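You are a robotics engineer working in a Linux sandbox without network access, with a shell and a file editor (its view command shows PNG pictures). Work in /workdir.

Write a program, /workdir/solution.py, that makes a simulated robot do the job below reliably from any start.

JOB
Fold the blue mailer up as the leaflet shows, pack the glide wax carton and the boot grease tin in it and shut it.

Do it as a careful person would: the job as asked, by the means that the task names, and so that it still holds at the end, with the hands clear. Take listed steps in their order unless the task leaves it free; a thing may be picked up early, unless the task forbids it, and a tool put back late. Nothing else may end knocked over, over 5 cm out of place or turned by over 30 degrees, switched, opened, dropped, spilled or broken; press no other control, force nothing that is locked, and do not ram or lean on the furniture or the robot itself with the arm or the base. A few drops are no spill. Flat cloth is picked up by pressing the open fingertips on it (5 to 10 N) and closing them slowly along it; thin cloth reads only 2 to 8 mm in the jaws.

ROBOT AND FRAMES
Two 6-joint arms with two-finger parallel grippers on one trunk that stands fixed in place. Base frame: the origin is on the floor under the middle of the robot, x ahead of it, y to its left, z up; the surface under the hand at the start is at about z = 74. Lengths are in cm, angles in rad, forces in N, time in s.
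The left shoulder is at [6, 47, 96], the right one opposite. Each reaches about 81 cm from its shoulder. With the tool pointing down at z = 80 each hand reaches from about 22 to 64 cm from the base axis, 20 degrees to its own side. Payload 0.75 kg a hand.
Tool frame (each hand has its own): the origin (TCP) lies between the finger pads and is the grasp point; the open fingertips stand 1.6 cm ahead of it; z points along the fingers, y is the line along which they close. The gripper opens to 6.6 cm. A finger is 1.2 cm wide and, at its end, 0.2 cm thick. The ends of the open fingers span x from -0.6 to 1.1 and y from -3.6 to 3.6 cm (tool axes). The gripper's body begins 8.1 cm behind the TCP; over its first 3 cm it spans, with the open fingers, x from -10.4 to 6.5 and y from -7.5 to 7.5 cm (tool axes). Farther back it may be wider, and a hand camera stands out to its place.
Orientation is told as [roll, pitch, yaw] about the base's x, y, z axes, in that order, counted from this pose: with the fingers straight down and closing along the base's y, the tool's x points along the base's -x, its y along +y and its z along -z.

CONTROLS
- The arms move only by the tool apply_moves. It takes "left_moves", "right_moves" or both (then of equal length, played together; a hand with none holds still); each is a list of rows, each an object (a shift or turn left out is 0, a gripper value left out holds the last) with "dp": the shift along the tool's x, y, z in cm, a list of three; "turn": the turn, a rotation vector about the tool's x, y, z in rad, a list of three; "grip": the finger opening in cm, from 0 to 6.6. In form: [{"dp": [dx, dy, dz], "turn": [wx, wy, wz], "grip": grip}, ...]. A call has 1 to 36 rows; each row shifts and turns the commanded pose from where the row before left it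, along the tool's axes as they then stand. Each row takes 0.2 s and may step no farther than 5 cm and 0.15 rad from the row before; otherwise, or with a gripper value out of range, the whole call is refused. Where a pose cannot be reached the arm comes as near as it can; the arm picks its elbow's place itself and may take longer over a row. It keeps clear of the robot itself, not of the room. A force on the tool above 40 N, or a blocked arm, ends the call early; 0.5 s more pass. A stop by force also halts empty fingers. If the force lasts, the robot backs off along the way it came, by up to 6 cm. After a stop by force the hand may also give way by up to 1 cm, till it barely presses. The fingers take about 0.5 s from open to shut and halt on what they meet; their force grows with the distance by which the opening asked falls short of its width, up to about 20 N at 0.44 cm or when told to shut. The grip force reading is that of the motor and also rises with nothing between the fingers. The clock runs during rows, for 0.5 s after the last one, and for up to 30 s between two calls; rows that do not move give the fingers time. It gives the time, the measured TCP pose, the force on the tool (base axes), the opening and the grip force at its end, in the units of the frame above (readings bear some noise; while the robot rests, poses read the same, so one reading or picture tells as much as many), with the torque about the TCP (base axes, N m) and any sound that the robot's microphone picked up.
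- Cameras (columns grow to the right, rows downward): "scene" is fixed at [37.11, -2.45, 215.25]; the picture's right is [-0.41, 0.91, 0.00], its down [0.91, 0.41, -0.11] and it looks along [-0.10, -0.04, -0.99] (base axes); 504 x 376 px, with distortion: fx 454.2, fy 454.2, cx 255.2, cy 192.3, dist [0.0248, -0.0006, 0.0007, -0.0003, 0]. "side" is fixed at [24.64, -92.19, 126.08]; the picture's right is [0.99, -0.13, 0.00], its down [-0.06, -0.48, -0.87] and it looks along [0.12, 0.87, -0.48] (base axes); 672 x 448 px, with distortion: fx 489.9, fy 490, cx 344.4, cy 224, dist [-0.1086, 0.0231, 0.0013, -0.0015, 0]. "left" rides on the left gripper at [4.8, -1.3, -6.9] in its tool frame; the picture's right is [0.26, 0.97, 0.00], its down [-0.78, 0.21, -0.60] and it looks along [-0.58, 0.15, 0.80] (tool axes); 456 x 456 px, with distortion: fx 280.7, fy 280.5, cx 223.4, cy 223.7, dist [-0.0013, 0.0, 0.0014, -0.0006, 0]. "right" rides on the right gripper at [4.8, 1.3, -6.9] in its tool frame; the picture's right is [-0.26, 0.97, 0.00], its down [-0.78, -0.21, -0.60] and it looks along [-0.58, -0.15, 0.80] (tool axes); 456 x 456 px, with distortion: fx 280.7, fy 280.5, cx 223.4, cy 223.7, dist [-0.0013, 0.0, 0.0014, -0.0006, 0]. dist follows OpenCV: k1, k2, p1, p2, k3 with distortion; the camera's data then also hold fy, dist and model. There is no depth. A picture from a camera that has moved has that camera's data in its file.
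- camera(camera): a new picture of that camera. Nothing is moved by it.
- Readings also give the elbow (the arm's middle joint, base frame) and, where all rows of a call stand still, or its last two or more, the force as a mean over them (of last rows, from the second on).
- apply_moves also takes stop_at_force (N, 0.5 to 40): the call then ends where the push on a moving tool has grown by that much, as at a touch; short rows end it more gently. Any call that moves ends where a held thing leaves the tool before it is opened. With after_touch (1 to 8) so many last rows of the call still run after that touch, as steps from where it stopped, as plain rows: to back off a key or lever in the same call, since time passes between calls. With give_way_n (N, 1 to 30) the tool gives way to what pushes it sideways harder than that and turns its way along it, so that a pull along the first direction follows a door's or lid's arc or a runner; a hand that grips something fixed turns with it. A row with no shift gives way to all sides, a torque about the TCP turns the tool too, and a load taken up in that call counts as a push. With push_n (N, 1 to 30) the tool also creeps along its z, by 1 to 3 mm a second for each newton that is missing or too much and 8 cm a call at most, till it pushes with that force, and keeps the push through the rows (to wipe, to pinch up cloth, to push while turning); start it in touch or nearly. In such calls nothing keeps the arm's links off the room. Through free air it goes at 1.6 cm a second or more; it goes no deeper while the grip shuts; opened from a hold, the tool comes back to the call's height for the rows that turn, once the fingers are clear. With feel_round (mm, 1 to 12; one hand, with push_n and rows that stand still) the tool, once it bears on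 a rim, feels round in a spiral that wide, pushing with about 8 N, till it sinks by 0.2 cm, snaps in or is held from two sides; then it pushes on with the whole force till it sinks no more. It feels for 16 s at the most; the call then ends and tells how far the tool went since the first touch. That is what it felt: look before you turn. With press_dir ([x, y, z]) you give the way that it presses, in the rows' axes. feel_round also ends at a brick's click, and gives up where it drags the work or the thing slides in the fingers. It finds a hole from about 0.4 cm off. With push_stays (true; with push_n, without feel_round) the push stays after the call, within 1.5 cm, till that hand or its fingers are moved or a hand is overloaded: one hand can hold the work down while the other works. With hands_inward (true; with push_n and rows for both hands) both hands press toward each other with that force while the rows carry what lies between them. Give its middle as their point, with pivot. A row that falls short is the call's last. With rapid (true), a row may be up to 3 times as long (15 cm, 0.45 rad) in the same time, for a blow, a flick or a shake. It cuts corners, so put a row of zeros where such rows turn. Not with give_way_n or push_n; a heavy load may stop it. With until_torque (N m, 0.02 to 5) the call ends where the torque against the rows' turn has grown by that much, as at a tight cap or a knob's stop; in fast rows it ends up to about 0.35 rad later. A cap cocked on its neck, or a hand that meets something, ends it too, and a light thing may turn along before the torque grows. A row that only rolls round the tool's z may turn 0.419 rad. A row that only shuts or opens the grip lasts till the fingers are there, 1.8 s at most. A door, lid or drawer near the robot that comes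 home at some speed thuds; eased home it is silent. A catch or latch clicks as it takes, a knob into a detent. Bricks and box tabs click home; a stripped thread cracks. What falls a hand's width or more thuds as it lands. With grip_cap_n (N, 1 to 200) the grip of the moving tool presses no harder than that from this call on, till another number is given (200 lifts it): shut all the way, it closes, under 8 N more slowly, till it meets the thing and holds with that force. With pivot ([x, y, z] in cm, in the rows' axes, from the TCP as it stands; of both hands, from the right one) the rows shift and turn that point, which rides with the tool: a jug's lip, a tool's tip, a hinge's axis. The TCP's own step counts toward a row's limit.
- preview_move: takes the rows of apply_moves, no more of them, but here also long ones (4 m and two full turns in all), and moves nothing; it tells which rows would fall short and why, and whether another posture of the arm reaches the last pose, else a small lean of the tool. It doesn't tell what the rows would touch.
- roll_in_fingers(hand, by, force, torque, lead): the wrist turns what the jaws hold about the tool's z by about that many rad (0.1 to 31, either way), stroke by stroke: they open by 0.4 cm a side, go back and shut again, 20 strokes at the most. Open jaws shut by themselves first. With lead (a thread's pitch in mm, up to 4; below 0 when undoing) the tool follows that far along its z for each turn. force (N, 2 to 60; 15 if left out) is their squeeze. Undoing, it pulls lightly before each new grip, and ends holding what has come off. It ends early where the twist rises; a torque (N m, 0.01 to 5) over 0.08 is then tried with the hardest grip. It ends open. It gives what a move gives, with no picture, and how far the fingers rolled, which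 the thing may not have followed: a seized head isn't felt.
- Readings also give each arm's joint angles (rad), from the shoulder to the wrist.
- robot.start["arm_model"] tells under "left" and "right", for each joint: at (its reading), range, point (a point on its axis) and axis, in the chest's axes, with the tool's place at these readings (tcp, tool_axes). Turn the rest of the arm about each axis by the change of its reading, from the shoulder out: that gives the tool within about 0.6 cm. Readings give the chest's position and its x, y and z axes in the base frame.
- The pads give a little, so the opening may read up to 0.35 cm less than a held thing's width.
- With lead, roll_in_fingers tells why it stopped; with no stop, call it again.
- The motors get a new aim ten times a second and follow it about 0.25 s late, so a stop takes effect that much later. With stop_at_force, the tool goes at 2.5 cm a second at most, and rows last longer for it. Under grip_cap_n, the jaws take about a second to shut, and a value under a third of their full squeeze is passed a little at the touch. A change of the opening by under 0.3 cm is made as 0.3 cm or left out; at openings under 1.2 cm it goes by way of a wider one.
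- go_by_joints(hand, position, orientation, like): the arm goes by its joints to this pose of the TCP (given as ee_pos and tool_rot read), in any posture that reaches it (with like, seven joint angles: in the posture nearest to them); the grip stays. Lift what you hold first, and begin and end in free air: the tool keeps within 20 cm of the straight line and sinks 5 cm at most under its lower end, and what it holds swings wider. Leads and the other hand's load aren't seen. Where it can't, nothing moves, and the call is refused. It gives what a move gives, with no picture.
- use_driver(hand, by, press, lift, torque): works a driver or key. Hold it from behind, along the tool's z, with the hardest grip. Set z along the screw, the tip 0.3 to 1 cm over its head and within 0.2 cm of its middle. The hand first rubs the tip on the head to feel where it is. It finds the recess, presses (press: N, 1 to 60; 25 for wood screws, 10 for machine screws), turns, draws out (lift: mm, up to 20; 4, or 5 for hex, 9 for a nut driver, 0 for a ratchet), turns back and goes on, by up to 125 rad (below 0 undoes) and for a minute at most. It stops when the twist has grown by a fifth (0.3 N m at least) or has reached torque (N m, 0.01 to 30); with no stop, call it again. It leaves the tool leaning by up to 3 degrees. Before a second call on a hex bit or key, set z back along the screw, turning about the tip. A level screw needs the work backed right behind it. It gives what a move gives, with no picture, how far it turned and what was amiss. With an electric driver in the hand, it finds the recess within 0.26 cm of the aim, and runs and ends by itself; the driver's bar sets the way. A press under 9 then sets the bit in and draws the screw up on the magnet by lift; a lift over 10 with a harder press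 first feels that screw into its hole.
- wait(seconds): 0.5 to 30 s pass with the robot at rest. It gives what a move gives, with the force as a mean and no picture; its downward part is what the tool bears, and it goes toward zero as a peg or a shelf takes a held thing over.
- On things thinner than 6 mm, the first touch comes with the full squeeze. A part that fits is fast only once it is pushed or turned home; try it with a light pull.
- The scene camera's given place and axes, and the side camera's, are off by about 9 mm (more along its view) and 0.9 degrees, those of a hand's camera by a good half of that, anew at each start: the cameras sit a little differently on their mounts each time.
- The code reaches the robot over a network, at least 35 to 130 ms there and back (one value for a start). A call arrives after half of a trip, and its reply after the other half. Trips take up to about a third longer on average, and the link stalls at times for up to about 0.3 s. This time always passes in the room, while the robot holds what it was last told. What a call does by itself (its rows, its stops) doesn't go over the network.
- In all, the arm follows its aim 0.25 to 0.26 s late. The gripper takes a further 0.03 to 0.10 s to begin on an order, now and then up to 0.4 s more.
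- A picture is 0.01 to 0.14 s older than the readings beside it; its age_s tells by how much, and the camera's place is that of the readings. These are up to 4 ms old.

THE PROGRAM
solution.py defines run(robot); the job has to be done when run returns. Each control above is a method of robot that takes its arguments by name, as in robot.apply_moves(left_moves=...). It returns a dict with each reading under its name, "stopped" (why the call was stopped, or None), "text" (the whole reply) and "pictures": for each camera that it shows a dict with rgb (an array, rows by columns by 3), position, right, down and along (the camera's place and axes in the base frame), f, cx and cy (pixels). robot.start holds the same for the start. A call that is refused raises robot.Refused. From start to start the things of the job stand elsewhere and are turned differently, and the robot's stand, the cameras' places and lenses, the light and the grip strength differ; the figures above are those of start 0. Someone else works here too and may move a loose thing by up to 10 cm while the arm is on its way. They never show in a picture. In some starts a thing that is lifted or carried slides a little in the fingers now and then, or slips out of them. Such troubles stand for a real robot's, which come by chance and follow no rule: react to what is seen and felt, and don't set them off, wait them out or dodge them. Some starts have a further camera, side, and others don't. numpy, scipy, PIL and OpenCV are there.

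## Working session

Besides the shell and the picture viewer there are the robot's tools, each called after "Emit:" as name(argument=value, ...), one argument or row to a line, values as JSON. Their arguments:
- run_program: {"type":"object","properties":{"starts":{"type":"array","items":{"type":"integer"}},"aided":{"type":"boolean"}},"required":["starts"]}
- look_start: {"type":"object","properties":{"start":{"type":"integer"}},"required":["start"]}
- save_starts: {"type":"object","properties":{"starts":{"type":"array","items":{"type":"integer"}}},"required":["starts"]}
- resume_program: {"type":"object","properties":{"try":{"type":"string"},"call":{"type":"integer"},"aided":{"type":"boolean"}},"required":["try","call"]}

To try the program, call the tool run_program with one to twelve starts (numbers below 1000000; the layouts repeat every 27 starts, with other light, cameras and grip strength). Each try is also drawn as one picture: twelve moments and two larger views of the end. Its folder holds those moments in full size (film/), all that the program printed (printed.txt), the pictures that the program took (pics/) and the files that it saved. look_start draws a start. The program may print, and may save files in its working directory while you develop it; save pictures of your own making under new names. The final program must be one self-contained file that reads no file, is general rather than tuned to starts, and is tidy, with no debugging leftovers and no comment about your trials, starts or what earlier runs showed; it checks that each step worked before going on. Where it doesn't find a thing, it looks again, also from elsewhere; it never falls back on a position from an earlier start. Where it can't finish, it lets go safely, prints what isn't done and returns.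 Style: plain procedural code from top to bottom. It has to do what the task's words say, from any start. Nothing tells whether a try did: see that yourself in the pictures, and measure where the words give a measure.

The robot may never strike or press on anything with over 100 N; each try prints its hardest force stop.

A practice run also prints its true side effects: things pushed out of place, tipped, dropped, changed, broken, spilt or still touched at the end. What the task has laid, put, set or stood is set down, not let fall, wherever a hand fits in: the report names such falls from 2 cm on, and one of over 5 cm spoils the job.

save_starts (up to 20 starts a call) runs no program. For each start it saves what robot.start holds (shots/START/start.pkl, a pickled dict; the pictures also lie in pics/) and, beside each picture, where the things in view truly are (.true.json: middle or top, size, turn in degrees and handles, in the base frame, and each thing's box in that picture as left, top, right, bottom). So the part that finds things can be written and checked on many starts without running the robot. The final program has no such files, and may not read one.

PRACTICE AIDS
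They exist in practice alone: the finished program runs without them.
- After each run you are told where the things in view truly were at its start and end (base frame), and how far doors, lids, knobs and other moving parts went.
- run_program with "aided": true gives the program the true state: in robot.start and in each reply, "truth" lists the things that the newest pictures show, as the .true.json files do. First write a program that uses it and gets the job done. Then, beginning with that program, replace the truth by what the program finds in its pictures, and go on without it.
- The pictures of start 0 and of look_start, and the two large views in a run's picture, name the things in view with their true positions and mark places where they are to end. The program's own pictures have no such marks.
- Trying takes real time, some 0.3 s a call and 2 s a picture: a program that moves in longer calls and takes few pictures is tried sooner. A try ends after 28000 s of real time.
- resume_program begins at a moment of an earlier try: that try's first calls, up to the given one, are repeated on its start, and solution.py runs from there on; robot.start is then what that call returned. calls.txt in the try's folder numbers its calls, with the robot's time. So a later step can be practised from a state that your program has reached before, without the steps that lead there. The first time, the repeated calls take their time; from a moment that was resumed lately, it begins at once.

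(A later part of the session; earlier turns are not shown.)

```bash
cd /workdir && cat src/e_moves.py src/e_survey.py src/h_run.py
```

```text
# ---------------------------------------------------------------- moves about the mailer

TIP = np.array([0.33, 0, 1.64])


def blank_axes():
    return turn([0, 0, S['place'][2]])


def to_world(point):
    return np.array([*S['place'][:2], TABLE]) + blank_axes() @ np.asarray(point, float)


def to_blank(point):
    return (point - to_world([0, 0, 0])) @ blank_axes()


def spot(name, u, v, z, **changed):
    """Where a point of a panel lies, with the creases as last seen but for those named."""
    return on_panel(name, u, v, z, dict(S['angles'], **changed))


def stance(h, point, lean=0, tilt=0, roll=0, grip=0, finger=0, deep=0, swing=0):
    """The tool's place, axes and opening that put a fingertip at a point of the blank's frame.

    The hand leans to its own side, tilts toward the front wall and is swung toward the lid. At roll 0
    the fingers close along v; finger is then 1 for the outer tip, -1 for the inner one, 0 for the
    point between them. deep lets the tip reach that far beyond the point.
    """
    s = SIDE[h]
    R = blank_axes() @ about(EZ, -s * swing) @ about(EY, -tilt) @ about(EX, -s * lean) @ DOWN @ about(EZ, s * roll)
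    return to_world(point) - R @ (TIP + [0, s * finger * grip / 2, -deep]), R, grip


def backed(stop, by):
    """A stop drawn back along the fingers."""
    return stop[0] - by * stop[1][:, 2], stop[1], stop[2]


def moved(stop, by):
    return stop[0] + blank_axes() @ np.asarray(by, float), stop[1], stop[2]


def here(h):
    return (*goal_pose(h), ARM[h]['grip'])


def fingertip(h, finger=0):
    """Where a fingertip is, in the blank's frame."""
    p, R = pose(h)
    return to_blank(p + R @ (TIP + [0, SIDE[h] * finger * S['now'][h + '_opening'] / 2, 0]))


def go(h, *stops, step=2.5, **options):
    return play({h: joint_path(h, stops, step)}, **options)


def shift(h, by, **options):
    """Move the tool by a vector of the blank's frame."""
    return go(h, moved(here(h), by), **options)


def set_grip(h, grip, cap=200):
    play({h: [(ARM[h]['goal'], grip)]}, rest=2 if cap == 200 else 8, grip_cap_n=cap)
    return S['now'][h + '_opening']


def pinch(h):
    """Shut the fingers; True if they hold card."""
    settle(h, 0.15)
    return 0.08 < set_grip(h, 0) < 0.7


def pause(seconds):
    take_reply(S['robot'].wait(seconds=seconds))


def sweep(first, last, step=10):
    return np.linspace(first, last, 2 + int(abs(last - first) / step))


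def travel(h, stop):
    """Go to a stop by the joints' shortest way; both ends lie in free air."""
    q0 = ARM[h]['goal']
    q1 = posture(h, stop[0], stop[1])
    n = 1 + int(np.max(np.abs(q1 - q0) / [0.06, 0.06, 0.07, 0.1, 0.1, 0.11]))
    if play({h: [(q0 + (q1 - q0) * i / n, stop[2]) for i in range(1, n + 1)]}) and ARM[h]['adrift']:
        find_command(h)


def posture(h, p, R):
    """Joint angles for a pose, with the wrist as little twisted as may be."""
    s, best = SIDE[h], None
    for twist in (0, 1.2, -1.2):
        for roll in (-2, 0, 2):
            q, miss = solve_arm(h, p, R, np.array([0.7, 0.4, 1.6, twist, 1.0, roll]))
            cost = 100 * miss + abs(q[3]) + 0.1 * abs(q[5]) + 3 * (q[4] < 0)
            if best is None or cost < best[0]:
                best = cost, q, miss
    if best[2] > 0.5:
        raise Trouble('the %s hand cannot reach %s' % (h, np.round(p, 1)))
    return best[1]


def stand_by(h, roll=0, grip=OPEN):
    travel(h, (np.array([33, SIDE[h] * 33, TABLE + 20]), DOWN @ about(EZ, SIDE[h] * roll), grip))


def nudge(h, stop, within=0.2):
    """Go to a stop against light resistance, by aiming beyond it; gives the stop that was aimed at."""
    aimed = stop
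    for _ in range(3):
        go(h, aimed, step=0.4)
        short = stop[0] - pose(h)[0]
        if np.linalg.norm(short) < within:
            break
        aimed = aimed[0] + np.clip(0.8 * short, -0.6, 0.6), stop[1], stop[2]
    return here(h)


def come(h, stop, back=7, step=1.2):
    """Go to a stop from behind, along the fingers."""
    near = backed(stop, back)
    travel(h, moved(near, [0, SIDE[h] * 2, max(0, TABLE + 13 - near[0][2])]))
    go(h, near)
    return go(h, stop, step=step)


def leave(h, back=7):
    """Take the pressure off a hand and draw it back along its fingers, and up."""
    ARM[h]['trim'][:] = 0
    go(h, (*pose(h), ARM[h]['grip']), step=0.6)
    near = backed(here(h), back)
    if not go(h, near, moved(near, [0, SIDE[h] * 2, max(0, TABLE + 13 - near[0][2])]), step=2):
        shift(h, [0, 0, 6])


def let_go(h, grip=2.5, back=6):
    go(h, (*pose(h), 0), step=0.5)
    set_grip(h, grip)
    leave(h, back)


def height(h):
    """How high the lowest corner of the fingertips is over the table."""
    p, R = pose(h)
    half = S['now'][h + '_opening'] / 2 + 0.2
    return min((p + R @ [x, y, 1.64])[2] for x in (-0.3, 1.1) for y in (-half, half)) - TABLE


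def touch_down(h):
    """Lower the hand from just above the table until it stops."""
    for _ in range(8):
        before = height(h)
        by = np.clip(before - 0.45, 0.25, 0.8)
        shift(h, [0, 0, -by], step=0.25)
        if before - height(h) < 0.4 * by and before < 0.8:
            return
    raise Trouble('the %s hand does not find the table' % h)


def pressed(h, stop, force):
    """A stop moved so that the soft arm presses down there with about this many N and does not skid."""
    reach = (stop[0] - ARM[h]['point'][0]) * [1, 1, 0]
    give = min(1, reach @ reach / 47 ** 2) / 10
    return stop[0] - (EZ + 0.85 * unit(reach)) * force * give, stop[1], stop[2]


def hold(h, u, d, force=18, lean=40, grip=5):
    """Pin the blank to the table with the sides of both fingertips, d cm to the hand's own side."""
    come(h, stance(h, [u, SIDE[h] * d, 1.5], lean, roll=90, grip=grip))
    touch_down(h)
    go(h, pressed(h, here(h), force - 6), step=0.5)


def swing_force(h, force):
    """Make the arm push inward about its first joint, the softest, with about this many N."""
    lever = np.linalg.norm((pose(h)[0] - ARM[h]['point'][0])[:2]) / 100
    ARM[h]['trim'][0] = force * lever / 82


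def lift_edge(h, edge, inward, length, angle, force, **how):
    """Push an open fingertip against a flat panel's edge and drag the edge up by friction."""
    inward = np.array(inward, float)
    come(h, stance(h, edge - 0.6 * inward + EZ, grip=OPEN, **how), back=4)
    touch_down(h)
    swing_force(h, force)
    play({h: [(ARM[h]['goal'], OPEN)]})
    shift(h, [0, 0, pose(h)[0][2] - goal_pose(h)[0][2] - 0.05], step=0.04); sh('ease', h, SIDE[h] * how['finger'])
    ARM[h]['goal'][0] = joints(h)[0]
    go(h, *[moved(here(h), length * (inward * (1 - np.cos(a)) + EZ * np.sin(a))) for a in np.radians(sweep(4, angle, 4))], step=0.15); sh('up', h, SIDE[h] * how['finger'])
    pause(3)
    swing_force(h, 0)
    shift(h, -2.5 * inward)


def carried(stop_at, place):
    """Stops, from part 0 to 1 of a movement, in which the blank also slides to a new place."""
    first, stops = S['place'], []
    for part in np.linspace(0, 1, 9)[1:]:
        S['place'] = first + part * (np.array(place) - first)
        stops.append(stop_at(part))
    return stops


def slide_to(h, place, force=0):
    """Slide the mailer over the table by what the hand holds, and then press it down there."""
    p, R = to_blank(pose(h)[0]), blank_axes().T @ goal_pose(h)[1]
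    go(h, *carried(lambda part: pressed(h, (to_world(p), blank_axes() @ R, 0), min(force, 3)), place), step=1)
    if force:
        go(h, pressed(h, (to_world(p), blank_axes() @ R, 0), force), step=0.5)


# ---------------------------------------------------------------- looking about

# Hand poses for the calibration: ahead, to the side, height, lean, tilt and roll.
SURVEY = [(1, 27, 19, 10, 0, 90), (0, 16, 22, 10, 0, 10), (-4, 18, 14, 45, 0, 0), (-3, 8, 12, 25, -10, 30),
          (4, 12, 13, 35, -15, 70), (0, 20, 12, 20, 0, 95), (-4, 6, 16, 20, 10, 60), (-5, 4, 15, 10, 20, 160),
          (-3, 20, 17, 0, 25, 120), (3, 16, 17, 65, 0, -60), (-2, 18, 14, 0, -10, 45)]


def find_blank():
    """Roughly where the flat blank lies, by the scene camera or else by a hand's."""
    for name in ('scene', 'left', 'right'):
        views = [look(name)]
        place = search_place(views, np.array([32.0, 0, 0]), FLAT, (22, 1.2), 2)
        place = search_place(views, place, FLAT, (3, 0.2), 1)
        if fit_flat(views[0], place)[3] > 70:
            return place
    raise Trouble('the blank is not to be seen')


def survey():
    """Calibrate both arms and all cameras by looking at the flat blank from many poses; False if the views disagree."""
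    S['scene'] = np.zeros(6)
    place, sights, mounts = find_blank(), [], {}
    for h in HANDS:
        S['place'], views, errors = np.r_[np.clip(place[:2], [30, -7], [35, 7]), 0], [], []
        for u, d, z, lean, tilt, roll in SURVEY:
            travel(h, stance(h, [u, SIDE[h] * d, z - TIP[2]], lean, tilt, roll, OPEN))
            views.append(look(h))
            errors.append(joints(h) - ARM[h]['goal'])
        ARM[h]['sag'] += np.median(errors, axis=0)
        stand_by(h, 90)
        sights += filter(None, [sight_of(h, view, place) for view in views])
        mount, info = fit_mount(h, views)
        mounts[h] = mount, whitener(info, [0.06] * 3 + [0.002] * 3)
    S['place'], agreeing = calibrate(sights, mounts, place); log('cal', rr(place, 2), len(sights), len(agreeing), rr(S['place'], 3))
    if min(agreeing.count(h) for h in HANDS) < 8 or np.linalg.norm(find_blank() - place) > 2.5:
        for h in HANDS:
            ARM[h]['cal'][:] = 0
        return False
    view = look('scene'); dump('surveyed', views=[view])
    S['scene'], _, _, count = fit_flat(view, S['place'], tilt=0.016); log('scene', rr(S['scene'], 3), count)
    return True


def observe(h, expected={}):
    """Look at the mailer with a free hand and the scene camera, and note its place and the angles of its creases."""
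    s, angles = SIDE[h], dict(S['angles'], **expected)
    lean = 10 if min(angles['left top'], angles['right top']) < 45 else 22
    for ahead, out, up in ((0, 27, 19), (-4, 24, 24), (3, 30, 22)):
        at = np.array([S['place'][0] + ahead, S['place'][1] + s * out, TABLE + up])
        travel(h, (at, about(EX, -s * lean) @ DOWN @ about(EZ, s * 90), OPEN))
        views = [look(h), look('scene')]
        span = (12, 0.7) if ahead or angles == FLAT else (3, 0.2)
        place, found = fit_mailer(views, S['place'], angles, expected, span)
        seen, missed = agreement(views, place, found); observed(h, views, angles, expected, place, found, seen, missed)
        if seen > 120 and missed < 0.45 * seen:
            tilts = () if 'rock' in expected else ('rock', 'heel', 'lift')
            S['place'] = place
            S['angles'] = {name: 0.0 if name in tilts or max(abs(a), abs(angles[name])) < 3 else a for name, a in found.items()}
            return
        expected = {name: a for name, a in angles.items() if name in expected or abs(a) > 5 and name not in S['fixed']}
    raise Trouble('the mailer does not look as it should')


def fix_angles(angles):
    """Note the angles of creases that can no longer move, and that are mostly hidden."""
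    S['angles'].update(angles)
    S['fixed'].update(angles)


# ---------------------------------------------------------------- the job

def get_ready():
    for h in HANDS:
        stand_by(h, 90)
    if not any(survey() for _ in range(3)):
        raise Trouble('the cameras do not agree on where the blank is')


def clear_table():
    for h in HANDS:
        set_aside(h)
    observe('right')
    line_up()


def raise_walls():
    raise_first_ear('right'); save('ear')
    raise_back_wall('right')
    rock_blank('right')
    raise_front_wall('left')


def fold_ears():
    fold_ear('right', 'front ear', bend_front_ear)
    fix_front_wall('right')
    let_go('left')
    observe('left')
    fold_ear('left', 'front ear', bend_front_ear)
    fold_ear('left', 'back ear', bend_back_ear); save('lbe')
    stand_back_wall('left')
    let_go('right')
    S['angles']['front'] = 85


def lock_sides():
    lock_side('right'); save('right')
    let_go('left')
    slide_to('right', [35, 0, 0.1], 8)
    lock_side('left')
    let_go('right', 2.5, 8)
    stand_by('right', 90)
    slide_to('left', [33, 0, 0.06])
    let_go('left', 2.5, 8)
    fix_angles(dict(front=90, back=90))
    observe('left')


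def pack_things():
    for h in HANDS:
        pack(h)
        stand_by(h, 90)


def fold_lid():
    hold_lid('right')
    slide_to('right', [32.5, 0, 0.08])
    observe('left')
    bend_flap('left')
    squeeze_wing('left')
    pause(5)
    let_go('right', 3.5, 10)
    observe('right')
    squeeze_wing('right')
    pause(12)
    for h in HANDS:
        ease_off_wing(h)
        stand_by(h, 90)
    observe('left', {'left wing': 103, 'right wing': 103})


def shut_mailer():
    shut_lid('left')
    stand_by('left', 90)


STEPS = [(get_ready, 'finding the blank'), (clear_table, 'lining the blank up'), (raise_walls, 'raising the front and back walls'),
         (fold_ears, 'folding the ears in'), (lock_sides, 'rolling the side walls'), (pack_things, 'packing the carton and the tin'),
         (fold_lid, "folding the lid's wings and flap"), (shut_mailer, 'shutting the lid')]


def clear_hands():
    """Open both hands and take them away from the mailer."""
    for h in HANDS:
        try:
            take_over(h)
            set_grip(h, min(OPEN, S['now'][h + '_opening'] + 2))
            leave(h)
            stand_by(h, 90)
        except (Trouble, S['robot'].Refused) as why:
            print('The %s hand is not clear: %s.' % (h, why))


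def run(robot):
    set_up(robot)
    for i, (step, _) in enumerate(STEPS):
        try:
            step()
        except (Trouble, robot.Refused) as why:
            clear_hands()
            print('Stopped, as %s. Not done: %s.' % (why, '; '.join(what for _, what in STEPS[i:])))
            return
    print('The mailer is folded, packed and shut.')
```

```bash
cd /workdir && cat src/f_steps.py
```

```text
# ---------------------------------------------------------------- walls and ears

LINED_UP = np.array([29.0, -2.5, 0.17])


def drag_point(h):
    """A point of the flat blank far out on the hand's side, over the table and within easy reach."""
    def cost(point):
        ends = np.array([place[:2] + (turn([0, 0, place[2]]) @ point)[:2] for place in (S['place'], LINED_UP)])
        reach = np.linalg.norm(ends - ARM[h]['point'][0, :2], axis=1)
        return np.maximum(0, np.r_[6 * (25 - ends[:, 0]), 33 - reach, 4 * (reach - 54)]).sum() - abs(point[1])
    spots = [(u, d) for u in (-4, 0, 4) for d in (13, 20.5)] + [(-8.5, 11.5), (8.5, 11.5), (17, 10.5)]
    return min([np.array([u, SIDE[h] * d, CARD]) for u, d in spots], key=cost)


def drag_blank(force):
    """With a fingertip of each hand on the blank, slide it toward its lined-up place; False if a tip stuck."""
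    first, paths, ends = S['place'], {}, {}
    points = {h: drag_point(h) for h in HANDS}

    def on_blank(h, up=0):
        R = about(EX, -SIDE[h] * 10) @ DOWN
        return to_world(points[h] + EZ * up) - R @ TIP, R, 0
    for h in HANDS:
        come(h, on_blank(h, 1.2))
        touch_down(h)
        points[h][2] = fingertip(h)[2]
    for h in HANDS:
        S['place'] = LINED_UP
        ends[h] = on_blank(h)[0]
        S['place'] = first
        push = force * (1 - 0.3 * unit(ends[h] - on_blank(h)[0]) @ unit(ends[h] - ARM[h]['point'][0]))
        go(h, pressed(h, on_blank(h), push), step=0.5)
        paths[h] = joint_path(h, carried(lambda part: pressed(h, on_blank(h), push), LINED_UP), 1.0)
    n = max(len(path) for path in paths.values())
    slid = play({h: [path[i * len(path) // n] for i in range(n)] for h, path in paths.items()}); sh('dragged', 'right'); sh('dragged', 'left')
    for _ in range(2):
        lag = {h: np.clip(ends[h] - pose(h)[0], -1.5, 1.5) * [1, 1, 0] for h in HANDS}
        slid = slid and play({h: joint_path(h, [(here(h)[0] + lag[h], here(h)[1], 0)], 0.5) for h in HANDS}); sh('lag', 'right'); sh('lag', 'left')
    for h in HANDS:
        leave(h)
    return slid


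def lined_up(slack=1.0):
    off = S['place'] - LINED_UP
    return np.linalg.norm(off[:2]) < 2 * slack and abs(off[2]) < 0.1 * slack


def line_up():
    """Bring the flat blank to where both hands reach it well."""
    force = 8
    for slack in (1, 1.1, 1.2, 1.4, 1.6, 1.8):
        if lined_up(slack):
            return
        force += 3 if drag_blank(force) else -3
        stand_by('left', 90)
        observe('right')
    if not lined_up(2.2):
        raise Trouble('the blank does not slide into place')


def bend_back_ear(h, top):
    s, name, wall = SIDE[h], h + ' back ear', S['angles']['back']

    def at(a, w=3.8):
        return stance(h, spot(name, 8.5, s * (9 + w), 0, **{name: a}), np.interp(a, [50, 90], [48, 30]), wall / 4, grip=3, finger=1)
    first = max(S['angles'][name] - 14, 7 if wall < 15 else -14)
    come(h, at(max(first, -7), 6.6), back=4)
    settle(h, 0.15)
    go(h, at(first), step=0.6); sh('under', h, s)
    go(h, *[at(a, np.interp(a, [60, 110], [3.8, 4.2])) for a in sweep(first, top)], step=0.6); sh('top', h, s)
    pause(9)
    go(h, *[at(a) for a in sweep(top, 60)], step=1)
    leave(h, 3)
    observe(h, {name: 86})


def fold_ear(h, name, bend):
    """Bend an ear well past square, and again if it springs back too far."""
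    for top in (153, 162, 170):
        bend(h, top)
        if S['angles'][h + ' ' + name] > 81:
            return
    raise Trouble('the %s %s does not stay folded' % (h, name))


def raise_first_ear(h):
    """With the other hand pinning the blank, lift the back ear off the table and fold it upright."""
    s, name = SIDE[h], h + ' back ear'
    hold(OTHER[h], 5, 3, 20)
    observe(h)
    for force in (12, 14, 10, 16, 12, 18):
        lift_edge(h, np.array([8.6, s * 14.2, 0]), [0, -s, 0], 5.2, 34, force, lean=5, finger=1)
        leave(h, 3)
        observe(h, {name: 10})
        if S['angles'][name] >= 5:
            fold_ear(h, 'back ear', bend_back_ear)
            return leave(OTHER[h])
    raise Trouble('the back ear does not lift')


def on_back_ear(h, wall, grip=0, lead=-12, lift=0):
    """The hand on the upright back ear, as a handle for the back wall."""
    name = h + ' back ear'
    point = spot(name, 9.2, SIDE[h] * 12.4, CARD / 2, back=wall, rock=0, lift=lift, **{name: 90})
    return stance(h, point, 0, wall + lead, 0, grip, deep=2)


def take(h, stop_at, what, back=6):
    """Pinch card at the stop that stop_at gives; after a miss, look again."""
    for _ in range(3):
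        come(h, stop_at(), back)
        if pinch(h):
            return
        let_go(h, 4, back)
        observe(h)
    raise Trouble('the %s hand cannot get hold of the %s' % (h, what))


def raise_back_wall(h):
    """With the other hand pinning the bottom, give the back wall's crease its first bend, by the ear."""
    o = OTHER[h]
    for top in (64, 72, 80):
        hold(o, 0, 4, 16)
        observe(h)
        wall = S['angles']['back']
        take(h, lambda: on_back_ear(h, S['angles']['back'], 4.5), 'back ear', 7)
        go(h, *[on_back_ear(h, b) for b in sweep(wall + 5, top)], step=0.5); mm('wall', h)
        pause(3)
        go(h, *[on_back_ear(h, b) for b in sweep(top - 6, 32)], step=0.7); mm('down', h)
        leave(o)
        set_grip(h, 2.5)
        observe(o, dict(back=29))
        if S['angles']['back'] > 20:
            return
        leave(h)
    raise Trouble('the back wall does not lift')


def rock_blank(h):
    """Tip the blank over its back wall's crease, so that its front comes off the table."""
    wall = S['angles']['back']
    go(h, on_back_ear(h, wall, 2.5, -5), step=1)
    if not pinch(h):
        let_go(h, 4)
        observe(h)
        take(h, lambda: on_back_ear(h, S['angles']['back'], 4.5, -5), 'back ear')
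    slide_to(h, [30, 0, 0])
    go(h, *[on_back_ear(h, b, lead=-5) for b in sweep(wall, 12)], step=0.7)
    go(h, *carried(lambda part: on_back_ear(h, 12 - 22 * part, lead=-5, lift=4 * part), [28.5, 0, 0]), step=0.7); mm('rocked', h)
    observe(OTHER[h], dict(rock=wall + 10, lift=4))


def on_front_wall(h, wall, grip=0, lag=0, roll=90, **changed):
    """The hand on the front wall, its fingers square to it but for a lag."""
    point = spot('front', -11.2, SIDE[h] * (6 if roll > 0 else 5.2), CARD / 2, front=wall, **changed)
    return stance(h, point, 12 if roll > 0 else 26, 90 - wall - dict(S['angles'], **changed).get('rock', 0) - lag, roll, grip, deep=1.64 if roll > 0 else 3)


def raise_front_wall(h):
    """Take the front wall over from the other hand's rocking, set the blank down and bend the wall well over."""
    o = OTHER[h]
    take(h, lambda: on_front_wall(h, 0, 5, 55 - S['angles']['rock']), 'front wall'); mm('pinched', h)
    rocked = S['angles']['rock']
    set_grip(o, 3)
    leave(o)
    stand_by(o, 90)
    S['angles'].update(rock=0, heel=0, lift=0)

    def lowered(part):
        stop = on_front_wall(h, 55 - rocked + (35 + rocked) * part, rock=rocked * (1 - part), lift=max(0, 4 - 12 * part))
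        return pressed(h, stop, 5 * part ** 2)
    # While the lid's end still lies on the table, the blank is drawn back, lest it slip under the leaflet.
    go(h, *carried(lambda part: lowered(0.65 * part), [26.5, 0, 0]), step=0.6); mm('half', h)
    go(h, *carried(lambda part: lowered(0.65 + 0.35 * part), [29, 0, 0]), step=0.6); mm('down', h); assume(F=110)
    go(h, *[pressed(h, on_front_wall(h, a), 6) for a in sweep(95, 144)], step=0.5); mm('over', h)
    pause(12)
    go(h, *[pressed(h, on_front_wall(h, a), (a - 80) / 11) for a in sweep(140, 87)], step=0.7); mm('back', h); assume(F=87)
    for _ in range(2):
        slide_to(h, [34.3, 0, -0.12], 8); mm('slid', h)
        observe(o, dict(front=86, back=25))
        if S['angles']['back'] > 10:
            return
        slide_to(h, [25.5, 0, 0])
    raise Trouble("the lid's end is caught")


def bend_front_ear(h, top):
    name = h + ' front ear'

    def at(a, off=1.3):
        return stance(h, spot(name, -8.8, SIDE[h] * 13.1, CARD / 2 - off, **{name: a}), 22)
    first = S['angles'][name]
    come(h, at(first, 2.6), back=5)
    settle(h, 0.25)
    go(h, *[at(a) for a in sweep(first, top)], step=0.7); sh('ear', h)
    pause(13)
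    go(h, *[at(a) for a in sweep(top - 5, 80)], step=1)
    leave(h, 5)
    observe(h, {name: 88})


def fix_front_wall(h):
    take(h, lambda: on_front_wall(h, S['angles']['front'], 3, roll=-90), 'front wall', 5)
    go(h, pressed(h, on_front_wall(h, 87, roll=-90), 9), step=0.5)


def on_ear_end(h, wall, lead, grip=0):
    """The hand on the far end of the folded back ear."""
    name = h + ' back ear'
    point = spot(name, 8.7, SIDE[h] * 12.3, CARD / 2, back=wall, **{name: 90})
    return stance(h, point, 0, wall + lead, 180, grip)


def stand_back_wall(h):
    """Draw the back wall upright by its ear, in several pulls; the hand ends holding it there."""
    for pull in range(5):
        wall = S['angles']['back']
        lead, top = -16 - wall, min(88, wall + 49)
        take(h, lambda: on_ear_end(h, S['angles']['back'], lead, 4), 'back ear', 5)
        go(h, *[pressed(h, on_ear_end(h, b, lead), 2 + b / 20) for b in sweep(wall, top)], step=0.5); mm('wall', h)
        if top == 88:
            S['angles']['back'] = 88
            return
        pause(3 + 5 * pull)
        go(h, *[on_ear_end(h, b, lead) for b in sweep(top, 0.6 * top - 5)], step=0.7)
        let_go(h, 2.5, 5)
        observe(h, dict(back=0.6 * (top - 10)))
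    raise Trouble('the back wall does not stand up')


def rolled(h, stop, angle):
    """A stop of the holding hand, with the mailer rolled up about the bottom's edge on that hand's side."""
    A, edge = about(blank_axes()[:, 0], -SIDE[h] * angle), to_world([0, SIDE[h] * 9.4, 0])
    return edge + A @ (stop[0] - edge), A @ stop[1], stop[2]


def start_side(h, u=-3.5):
    """While the other hand tips the mailer, get a finger under the side and bend it up once."""
    s, o, name = SIDE[h], OTHER[h], h + ' outer'

    def at(a, grip=0):
        point = spot(h + ' inner', u, s * 19.9, 0 if grip else CARD / 2, **{name: a})
        R = about(blank_axes()[:, 0], -s * min(55, 90 - a)) @ stance(h, point, 0, np.interp(a, [56, 78], [-1, 11]))[1]
        return to_world(point + [0, 0, 0.8 * (a < 1)]) - R @ (TIP + [0, s * grip / 2, 0]), R, grip
    firm = here(o)
    level = (*pose(o), 0)
    for tip in (7, 9, 11):
        first = S['angles'][name] - 6 if S['angles'][name] > 10 else 0
        go(o, level, rolled(o, level, 0 if first else tip), step=0.3); sh('rolled', o)
        come(h, at(first, 5.5), back=6); sh('under', h, s)
        go(o, level, firm, step=0.3)
        go(h, *[at(a, 5.5) for a in sweep(first + 5, 30)], *[at(33, grip) for grip in (4.5, 3.5, 2.5, 1.5, 0)], step=0.6)
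        held = 0.08 < set_grip(h, 0) < 0.7; sh('pinched', h)
        if held:
            go(h, *[at(a) for a in sweep(40, 88)], step=0.6); sh('up', h)
            pause(3)
            go(h, *[at(a) for a in sweep(85, 48)], step=0.8)
        let_go(h, 2.5, 5)
        observe(h, {name: 44 * held})
        if S['angles'][name] > 30:
            return
    raise Trouble('the %s side does not lift' % h)


def on_side(h, lean=0, grip=0, z=1.1):
    """The fingers astride the rolled side wall, low down."""
    return stance(h, [-1.2, SIDE[h] * (9.5 if grip else 9.05), z], lean, 8, 180, grip, -1)


def on_inner_wall(angle, r):
    """Where a fingertip lies on a side's inner wall, r cm from its top, once that has turned by angle: (d, z)."""
    top, a = np.radians(min(angle, 90)), np.radians(angle)
    return (np.array([9.33, 6.45]) + 0.67 * np.array([-np.sin(top), np.cos(top)])
            + r * np.array([-np.sin(a), np.cos(a)]) + 0.2 * np.array([np.cos(a), np.sin(a)]))


def roll_side(h, u=-2.2):
    """Stand the side up and roll its inner wall over and down, to a finger's width from shut."""
    s, name = SIDE[h], h + ' outer'

    def on_edge(a):
        point = spot(h + ' inner', u, s * 22.45, 0, **{name: a, h + ' top': 0, h + ' inner': 0})
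        return (*stance(h, point, np.interp(a, [45, 85], [14, 25]), 6, 180, 9, 1, 3)[:2], 6.5)

    def on_face(a, lean=25, tilt=6, swing=0, grip=6.5):
        d, z = on_inner_wall(a, 3.1)
        return stance(h, [u, s * d, z], lean, tilt, 180, grip, 1, swing=swing)

    def astride(a):
        outer = np.array([9.5, np.interp(a, [120, 150], [3.2, 1.35])])
        span = on_inner_wall(a, np.interp(a, [118, 150], [3.1, 5])) - outer
        lean = np.degrees(np.arctan2(span[1], -span[0]))
        return stance(h, [np.interp(a, [120, 150], [u, -1.2]), s * 9.5, outer[1]], lean, 7, 180, np.linalg.norm(span), -1)
    first = S['angles'][name] - 12
    come(h, moved(on_edge(first), [0, s * 1.0, 0]), back=6)
    settle(h, 0.2)
    go(h, *[on_edge(a) for a in sweep(first, 85)], step=0.6); sh('upright', h, s); assume(**{h[0] + 'ow': 90})
    go(h, *[on_face(a, np.interp(a, [50, 100], [25, 14])) for a in sweep(10, 104)], step=0.5); sh('face', h, s); assume(**{h[0] + 'wt': 85, h[0] + 'iw': 15})
    if S['angles']['front'] < 88:
        swung = [on_face(106, 14, 6 - w / 6, -w) for w in sweep(10, 75)]
        go(h, *swung, step=0.6); sh('swung', h, s)
        go(h, *[on_face(108, 14, -6.5, -75, grip) for grip in np.arange(6, 3.7, -0.44)], step=0.3); sh('nudged', h, s); assume(F=90)
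        go(h, on_face(120, 14, -6.5, -75, 3.8), step=0.3); sh('nudged', h, s)
        go(h, *[on_face(120, 14, -6.5, -75, grip) for grip in (4.7, 5.6, 6.5)], step=0.4)
        go(h, *[on_face(120, 14, 6 - w / 6, -w) for w in sweep(70, 0)], step=0.6)
    else:
        go(h, on_face(112, 14), on_face(120, 14), step=0.4)
    sh('face', h, s); assume(**{h[0] + 'iw': 30})
    go(h, *[astride(a) for a in sweep(122, 152, 3)], step=0.4); sh('close', h, -s); assume(**{h[0] + 'iw': 90})
    pause(10)
    S['angles']['front'] = 89.5


def shut_side(h):
    """Squeeze the inner wall against the outer one."""
    s = SIDE[h]
    for lean in (-4, -8, 0, -6):
        nudge(h, on_side(h, lean, 3.3)); sh('low', h, -s)
        off = goal_pose(h)[0] - on_side(h, lean, 3.3)[0]
        stops = [on_side(h, lean * (grip - 0.9) / 2.4, grip) for grip in np.arange(3, 0.8, -0.3)]
        go(h, *[(p + off, R, grip) for p, R, grip in stops], step=0.3); sh('in', h, -s)
        if set_grip(h, 0) > 1.1:
            pause(10); sh('waited', h, -s)
        if S['now'][h + '_opening'] < 1.1:
            return
    raise Trouble('the %s inner wall does not shut' % h)


def press_tabs_home(h):
    """Push the inner wall down, by the friction of a light grip, until both its tabs have clicked."""
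    for cap, z in ((11, 1.2), (8, 1.6), (15, 1.8), (20, 2.0), (12, 2.0), (16, 2.2), (20, 2.2)):
        if S['clicks'] < 2:
            set_grip(h, 1.3)
            nudge(h, on_side(h, 0, 1.3, z), 0.3)
            set_grip(h, 0, cap); sh('cap%d' % cap, h)
        for force in range(16, 28 + int(1.3 * cap), 7):
            if S['clicks'] < 2 and fingertip(h)[2] > 0.5:
                go(h, pressed(h, on_side(h, z=fingertip(h)[2]), force), step=0.4); sh('press%d' % force, h)
        go(h, on_side(h, z=fingertip(h)[2]), step=0.4)
    if S['clicks'] < 2:
        raise Trouble("the %s inner wall's tabs do not click home" % h)
    set_grip(h, 1.8)
    nudge(h, on_side(h, 0, 1.8, 1.6))
    set_grip(h, 0); sh('firm', h)


def lock_side(h):
    ear = h + ' front ear'
    observe(h, {ear: S['angles'][ear]})
    if S['angles'][ear] < 65:
        fold_ear(h, 'front ear', bend_front_ear)
    start_side(h)
    S['clicks'] = 0
    roll_side(h)
    shut_side(h)
    press_tabs_home(h)
    fix_angles({h + ' outer': 90, h + ' top': 81, h + ' inner': 98, h + ' front ear': 90, h + ' back ear': 90})
```

```bash
cd /workdir && cat src/e_things.py src/g_lid.py
```

```text
# ---------------------------------------------------------------- the carton and the tin

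THINGS = {'left': dict(name='glide wax carton', size=(8.5, 4.2, 1.8), v=3.4),
          'right': dict(name='boot grease tin', size=(5.2, 5.2, 1.9), v=-2.9)}
HAND_CORNERS = np.array([[x, side * y, z] for side in (1, -1)
                         for x, y, z in [(-10.8, 2.1, -8.8), (-6, 2.1, -8.8), (-2.8, 7.5, -7.4), (2.8, 7.5, -7.4), (6.6, 2.5, -7)]])


def thing_hue(h, view):
    """Where a picture shows the carton's yellow or the tin's red."""
    blue, green = view['blue'], view['green']
    if h == 'left':
        yellow = green + 0.22 * blue - 0.06 * ramp(view['rgb'][..., 0], 240, 252)
        hue = ramp(yellow, -0.005, 0.03) * ramp(blue / 2 + green, 0.08, 0.02) * ramp(blue, -0.35, -0.5)
    else:
        hue = ramp(green, -0.1, -0.2) * ramp(blue, -0.25, -0.4)
    return hue * ramp(view['bright'], 3.4, 3.7)


def spot_thing(h, views, low, high):
    """The place between two corners, outside the box, where the thing's colour shows over the largest area, and that area."""
    grid = np.stack(np.meshgrid(*[np.arange(a, b, 0.25) for a, b in zip(low, high)], [TABLE + 1.9]), -1)[:, :, 0]
    hue = np.max([sample(thing_hue(h, view), project(view, grid), 0) for view in views], axis=0)
    hue *= (np.abs(to_blank(grid)[..., :2]) > [6, 9.5]).any(-1)
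    area = 2 * np.pi * 2.2 ** 2 * cv2.GaussianBlur(hue, (0, 0), 2.2 / 0.25, borderType=cv2.BORDER_CONSTANT)
    return grid.reshape(-1, 3)[area.argmax(), :2], area.max()


def thing_corners(h):
    length, width, high = THINGS[h]['size']
    rim = np.radians(np.arange(0, 360, 15))
    foot = np.c_[np.cos(rim), np.sin(rim)] if length == width else np.array([[1, 1], [1, -1], [-1, -1], [-1, 1]])
    return np.array([[a * length / 2, b * width / 2, z] for a, b in foot for z in (0, high)])


def outline_of(corners, view, place):
    return cv2.convexHull(np.float32(project(view, corners @ turn([0, 0, place[2]]).T + [place[0], place[1], TABLE])))[:, 0]


def climb(score, place, steps, turns):
    """Improve a place by small shifts and, if it turns, small turns."""
    moves = np.vstack([np.zeros(3), np.eye(3), -np.eye(3)]) * [1, 1, 0.25 * turns]
    for step in steps:
        place = max(place + step * moves, key=score)
    return place


def fit_colour(h, views, at):
    """The place and turn at which the thing's outline takes in the most of its colour and the least wood."""
    corners, turns = thing_corners(h), h == 'left'
    worth = [thing_hue(h, view) * (0.8 + 1.2 * view['wood']) + 0.2 - 1.2 * view['wood'] for view in views]

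    def score(place):
        total = 0
        for view, image in zip(views, worth):
            mask = cv2.fillConvexPoly(np.zeros(image.shape, np.uint8), np.int32(16 * outline_of(corners, view, place)), 1, shift=4)
            total += image[mask > 0].sum()
        return total
    tried = [np.r_[at + [a, b], yaw] for a in (-1, 0, 1) for b in (-1, 0, 1) for yaw in (np.arange(-1.5, 1.6, 0.2) if turns else [0])]
    return climb(score, max(tried, key=score), np.repeat([0.6, 0.3, 0.15], 3), turns)


def fit_edges(h, view, place):
    """The place nearby at which the thing's outline runs along the sharpest edges, which glare does not hide as it does colour."""
    corners, turns = thing_corners(h), h == 'left'
    slopes = [np.gradient(cv2.GaussianBlur(view[key], (0, 0), 1.2)) for key in ('bright', 'blue')]

    def score(place):
        start = outline_of(corners, view, place)
        side = np.roll(start, -1, 0) - start
        uv = start + np.arange(0.025, 1, 0.05)[:, None, None] * side
        across = sum(np.abs(sample(down, uv, 0) * side[:, 0] - sample(right, uv, 0) * side[:, 1]) for down, right in slopes)
        return np.minimum(across, 0.05 * np.linalg.norm(side, axis=1)).sum()
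    nearby = np.mgrid[-2.4:2.5:0.2, -0.6:0.7:0.2, -0.36:0.4:0.06].reshape(3, -1).T if turns else np.zeros((1, 3))
    return climb(score, max(place + nearby @ turn([0, 0, place[2]]).T, key=score), [0.08] * 5, turns)


def see_thing(h, at):
    """The thing's place and turn, if the hand's camera has it in view near the given place."""
    views = [look(h)]
    at, area = spot_thing(h, views, at - 14, at + 14); dump('see', views=views, h=h, at=at, area=area)
    if area > 2:
        place = fit_edges(h, views[0], fit_colour(h, views, at))
        return place[:2], place[2]
    return None


def find_thing(h):
    """Look over the table for the hand's thing, from one place after another."""
    s = SIDE[h]
    for x, d, yaw in ((30, 20, 40), (36, 40, 0), (30, 8, 10), (34, 30, -60), (32, 50, -90)):
        travel(h, (np.array([x, s * d, TABLE + 27]), DOWN @ about(EZ, -s * yaw), OPEN))
        views = [look(h), look('scene')]
        at, area = spot_thing(h, views, [18, s * 28 - 36], [68, s * 28 + 36]); dump('find', views=views, h=h, at=at, area=area)
        if area > 4:
            place = fit_colour(h, views, at)
            return place[:2], place[2]
    raise Trouble('the %s is not to be seen' % THINGS[h]['name'])


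def on_thing(at, yaw, z, grip=0, tilt=None):
    """The hand astride a thing, tilted along its length, with the fingertips z over the table."""
    R = turn([0, 0, yaw]) @ about(EY, -(tilt or S['tilt'])) @ DOWN @ about(EZ, 180)
    return np.array([at[0], at[1], TABLE + z]) - R @ TIP, R, grip


def bearing(h, at):
    x, y = at[:2] - ARM[h]['point'][0, :2]
    return np.arctan2(y, x)


def twist_of(h, at, yaw):
    """How far the wrist is rolled from its stop, at which the bulky side of the hand faces the shoulder."""
    return SIDE[h] * (yaw - bearing(h, at)) % (2 * np.pi)


def grip_yaw(h, at, yaw):
    """The turn at which to take a thing, within the wrist's range and clear of the mailer, the leaflet and the robot."""
    R, t = placed(S['place'], S['angles'])
    mailer = np.einsum('nij,nj->ni', R[EDGE_OF], EDGE_AT) + t[EDGE_OF]

    def cost(yaw):
        p, R, _ = on_thing(at, yaw, 1)
        hand, twist = HAND_CORNERS @ R.T + p, twist_of(h, at, yaw)
        gap = np.linalg.norm(hand[:, None] - mailer, axis=2).min()
        beyond = max(0, hand[:, 0].max() - 55, 18 - hand[:, 0].min())
        return 50 * (abs(twist - np.pi) > 2.84) + 3 * max(0, 4 - gap) + 0.7 * beyond + abs(twist - 1) / 2
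    if h == 'right':
        return min(np.arange(0, 6.2, 0.2), key=cost)
    askew = [(yaw + half + off, 8 * abs(off)) for half in (0, np.pi) for off in (0, 0.17, -0.17, 0.34, -0.34)]
    return min(askew, key=lambda way: cost(way[0]) + way[1])[0]


def holds(h):
    return abs(S['now'][h + '_opening'] - THINGS[h]['size'][1]) < 0.8


def too_far(h, at, yaw):
    """By how many cm a thing lies beyond where the hand takes it with ease."""
    p, R, _ = on_thing(at, yaw, 9)
    return np.linalg.norm((p - 19 * R[:, 2] - ARM[h]['point'][0])[:2]) - 55


def draw_near(h, at, by, force):
    """Reach out, put a fingertip on the thing and slide it toward the shoulder; gives where it should then lie."""
    def over(at, z, grip=0):
        return on_thing(at, bearing(h, at) + SIDE[h] * 0.4, z, grip, 35)
    travel(h, over(at, 9, OPEN))
    at = (see_thing(h, at) or find_thing(h))[0]
    to, top = at - by * unit(at - ARM[h]['point'][0, :2]), THINGS[h]['size'][2] + 0.3
    travel(h, over(at, 9))
    go(h, over(at, top + 1))
    settle(h, 0.2)
    go(h, pressed(h, over(at, top), force), step=0.4); sh('reached', h)
    go(h, pressed(h, over(to, top), force), step=0.7); sh('drawn', h)
    go(h, over(to, top + 1), over(to, 9))
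    return to


def hover_over(h):
    """Find the hand's thing and look at it closely; gives its place and the turn at which to take it."""
    at, yaw = find_thing(h)
    for force in np.linspace(5, 12, 8):
        excess = too_far(h, at, grip_yaw(h, at, yaw))
        if excess > 0:
            at = draw_near(h, at, excess + 4, force)
        before, yaw = at, grip_yaw(h, at, yaw)
        travel(h, on_thing(at + [2 * np.cos(yaw), 2 * np.sin(yaw)], yaw, 9, OPEN))
        at, yaw = see_thing(h, at) or find_thing(h)
        if np.linalg.norm(at - before) < 2.5 and too_far(h, at, grip_yaw(h, at, yaw)) < 2.5:
            return at, grip_yaw(h, at, yaw)
    raise Trouble('the hand does not get over the %s' % THINGS[h]['name'])


def pick_up(h):
    """Take the hand's thing and lift it just off the table; gives its place, the hand's turn and the fingertips' height."""
    for _ in range(4):
        at, yaw = hover_over(h)
        travel(h, on_thing(at, yaw, 9, OPEN))
        travel(h, on_thing(at, yaw, 3.2, OPEN))
        settle(h)
        go(h, on_thing(at, yaw, 0.6, OPEN), step=0.6)
        settle(h, 0.2)
        low = fingertip(h)[2]
        set_grip(h, 0, 11); sh('picked', h)
        if holds(h) and low < 1.3:
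            shift(h, [0, 0, 1.3], step=0.7)
            return at, yaw, low
        set_grip(h, OPEN)
        shift(h, [0, 0, 10])
    raise Trouble('the %s cannot be picked up' % THINGS[h]['name'])


def carry(h, start, end, z):
    """Take a thing low over the table from one place and turn to another, rolling the wrist where there is room."""
    first, last = twist_of(h, *start), twist_of(h, *end)
    room = [[37, SIDE[h] * 34, twist] for twist in (first, last) if abs(last - first) > 0.6]
    marks = np.array([[*start[0][:2], first], *room, [*end[0][:2], last]])
    way = np.concatenate([np.linspace(a, b, 5)[1:] for a, b in zip(marks, marks[1:])])
    go(h, *[on_thing(x, bearing(h, x) + SIDE[h] * x[2], z) for x in way], step=2)


def put_down(h, at, yaw, z):
    """Set the held thing down, unless it has slipped out, and let it go."""
    go(h, on_thing(at, yaw, z + 1.2), step=1.5)
    if holds(h):
        settle(h, 0.2)
        go(h, on_thing(at, yaw, z - 0.2), step=0.4); sh('down', h)
    set_grip(h, min(OPEN, THINGS[h]['size'][1] + 1.2))
    shift(h, [0, 0, 3], step=0.8)


def in_the_way(h, points):
    """Which of these places are too near to the blank, as it lies and is lined up, or to the hands' work."""
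    near = points[:, 0] < 42
    outline = flat_outline()[0][::4]
    for part in np.linspace(0, 1, 7):
        x, y, yaw = S['place'] + part * (LINED_UP - S['place'])
        gap = np.linalg.norm(points[:, None] - (outline @ turn([0, 0, yaw]).T)[:, :2] - [x, y], axis=2).min(1)
        near |= gap < THINGS[h]['size'][0] / 2 + 2
    return near | (np.abs(points[:, 1]) < 29)


def set_aside(h):
    """Move the hand's thing to where it is clear of the folding."""
    S['tilt'] = 0
    for _ in range(4):
        at = find_thing(h)[0]
        if not in_the_way(h, at[None])[0]:
            return stand_by(h, 90)
        spots = np.array([[x, SIDE[h] * d] for x in np.arange(42, 51) for d in np.arange(28, 48)], float)
        free = np.abs(spots[:, 1] - S['place'][1]) < 52
        for margin in ([0, 0], [2, 0], [-2, 0], [0, -2 * SIDE[h]]):
            free &= ~in_the_way(h, spots + margin)
        to = spots[(np.linalg.norm(spots - at, axis=1) + 100 * ~free).argmin()]
        *start, low = pick_up(h)
        yaw = bearing(h, to) + SIDE[h] * 0.7
        carry(h, start, (to, yaw), low + 1.5)
        put_down(h, to, yaw, low)
        shift(h, [0, 0, 7])
    raise Trouble('the %s stays in the way' % THINGS[h]['name'])


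def by_box(u, v, z, grip=0):
    return on_thing(to_world([u, v, 0]), S['place'][2], z, grip)


def lies_in_box(h):
    """Whether the hand's camera, held over the box, sees something other than card in the hand's half of it."""
    observe(h)
    travel(h, by_box(-1.4, SIDE[h] * 20, 12, OPEN))
    go(h, by_box(-1.4, THINGS[h]['v'], 10.5, OPEN))
    view = look(h)
    go(h, by_box(-1.4, SIDE[h] * 20, 12, OPEN))
    floor = np.array([to_world([u, SIDE[h] * d, 2.2]) for u in np.arange(-4.5, 5.2, 0.5) for d in np.arange(0.5, 7.6, 0.5)])
    area = sample((1 - view['card']) * ramp(view['bright'], 3.7, 4.0), project(view, floor), 0).sum() / 4; dump('inbox', views=[view], h=h, at=[0, 0], area=area)
    return area > 10


def pack(h):
    """Carry the hand's thing low to the box, lift it over the side, clear of the lid's wing, and set it down inside."""
    s, v = SIDE[h], THINGS[h]['v']
    S['tilt'] = 16
    for _ in range(4):
        *start, low = pick_up(h)
        carry(h, start, (to_world([0.3, s * 26, 0]), S['place'][2]), low + 1.5)
        go(h, by_box(0.3, s * 15, low + 1.4))
        if holds(h):
            way = [(0, s * 15, 5), (-1.2, s * 15, 8.2), (-1.2, v, 8.2), (0.2, v, 7.6), (0.2, v, 3)]
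            go(h, *[by_box(u, d, low + z) for u, d, z in way], step=2)
            put_down(h, to_world([0.6, v, 0]), S['place'][2], low + CARD)
            shift(h, [-2, 0, 6.5])
            shift(h, [0, s * 17, 1.5])
            if lies_in_box(h):
                return
        else:
            set_grip(h, OPEN)
            shift(h, [0, s * 5, 10])
            observe(h)
    raise Trouble('the %s is not packed' % THINGS[h]['name'])


# ---------------------------------------------------------------- the lid

def hold_lid(h):
    take(h, lambda: stance(h, spot('lid', 16.4, SIDE[h] * 6.8, CARD / 2), 75, 0, 90, 3.5), 'lid', 10)


def on_flap(h, angle, grip=0):
    return stance(h, spot('flap', 26.9, SIDE[h] * 5.2, CARD / 2, flap=angle), 82, angle, -90, grip)


def bend_flap(h):
    """Bend the flap only so far that it keeps the spring with which it holds the lid shut."""
    take(h, lambda: on_flap(h, S['angles']['flap'], 4), 'flap', 7)
    go(h, *[on_flap(h, a) for a in sweep(S['angles']['flap'] + 5, 112)], step=0.5); sh('112', h)
    go(h, *[on_flap(h, a) for a in sweep(105, 58)], step=0.8); assume(T=58)
    let_go(h, 2.5, 6)
    observe(h, dict(flap=56))


def bend_wing(h):
    """Pinch the wing from its end and twist it, so that its stiff new crease does not turn the whole box."""
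    name = h + ' wing'

    def at(a, grip=0):
        return stance(h, spot(name, 17.6, SIDE[h] * 11.4, CARD / 2, **{name: a}), 30, 0, 90, grip, swing=-a)
    take(h, lambda: at(S['angles'][name], 3.5), 'wing', 8)
    go(h, *[at(a) for a in sweep(S['angles'][name] + 5, 95, 5)], step=0.7); sh('twisted', h)
    go(h, *[at(a) for a in sweep(90, 45)], step=1.2); assume(**{h[0] + 'lw': 45})
    let_go(h, 2.5, 6)
    observe(h, {name: 46})


def on_wing(h, angle, off=0.0):
    """The hand's front finger on the back of the lid's wing, the other one clear behind the lid."""
    name = h + ' wing'
    tip = spot(name, 17.9, SIDE[h] * 12.2, -off - np.interp(angle, [0, 60], [0.6, 0]), **{name: angle})
    lid = spot('lid', 20, 0, 0)[0]
    return stance(h, tip, 75, 0, 90, np.clip(lid + np.interp(angle, [130, 170], [0.9, 0.1]) - tip[0], 1.5, OPEN), -1)


def squeeze_wing(h):
    """Fold the wing flat on the lid and hold it there."""
    name = h + ' wing'
    for _ in range(4):
        if S['angles'][name] < 28:
            bend_wing(h)
        first = S['angles'][name]
        come(h, on_wing(h, first, 1.3), back=8)
        settle(h, 0.2)
        go(h, *[on_wing(h, a) for a in sweep(first, 168, 5)], step=0.5); sh('folded', h, -SIDE[h])
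        if 0.45 < set_grip(h, 0) < 1.3:
            S['angles'][name] = 172
            return
        set_grip(h, 1.8)
        leave(h, 10)
        observe(h, {name: first})
    raise Trouble('the %s wing does not fold' % h)


def ease_off_wing(h):
    go(h, *[on_wing(h, a) for a in sweep(165, 95, 5)], step=0.6)
    S['angles'][h + ' wing'] = 103
    leave(h, 8)


def on_corner(h, lid, grip=0, flap=112):
    """The fingers astride the corner between the lid and its folded flap."""
    tips = spot('lid', 19.5, SIDE[h] * 2, 0, lid=lid), spot('flap', 26.3, SIDE[h] * 2, 0, lid=lid, flap=flap)
    return stance(h, np.mean(tips, 0), np.interp(lid, [0, 45], [30, 5]), lid - 90 + flap / 2, 90, grip)


def on_lid(h, angle, tilt, grip):
    return stance(h, spot('lid', 19.7, SIDE[h] * 2, 0, lid=angle), 5, tilt, 90, grip, 1)


def tuck_flap(h):
    """Fold the flap under with the fingers, lower the lid until the flap is behind the front wall, and leave one finger on the lid."""
    first, flap = S['angles']['lid'], S['angles']['flap']

    def on_flap_back(a, off=0.0):
        return stance(h, spot('flap', 26.3, SIDE[h] * 2, -off, flap=a), np.interp(first, [0, 45], [30, 5]), first - 34, 90, np.interp(a, [60, 110], [5.4, 4.4]), -1)
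    travel(h, moved(on_flap_back(flap, 3), [0, SIDE[h] * 16, 0]))
    go(h, on_flap_back(flap, 3), on_flap_back(flap, 1), step=1.2)
    settle(h, 0.2)
    go(h, *[on_flap_back(a) for a in sweep(flap, 108, 5)], step=0.4); sh('flap', h)
    set_grip(h, 0, 12); sh('corner', h)
    go(h, *[pressed(h, on_corner(h, a), 5) for a in sweep(first, 70, 4)], step=0.6); sh('lid70', h); assume(L=70)
    width = S['now'][h + '_opening']
    go(h, pressed(h, on_lid(h, 72, 36, width + 0.5), 5), pressed(h, on_lid(h, 75, 20, 4.6), 5), step=0.4, grip_cap_n=200); sh('rolled', h)


def press_lid(h, force):
    go(h, *[pressed(h, on_lid(h, a, 1.3 * (90 - a), 4.6), 5) for a in sweep(77, 90, 4)], step=0.3); sh('90', h)
    go(h, pressed(h, on_lid(h, 90, 0, 4.6), force), step=0.3); sh('press', h)
    pause(30)
    leave(h)


def shut_lid(h):
    for force in (12, 15, 18, 18):
        if S['angles']['lid'] < 68:
            tuck_flap(h)
        else:
            come(h, on_lid(h, S['angles']['lid'] - 8, 17, 4.6))
        press_lid(h, force)
        pause(5)
        observe(h, dict(lid=91, flap=88))
        if S['angles']['lid'] > 84:
            return
    raise Trouble('the lid does not stay shut')
```

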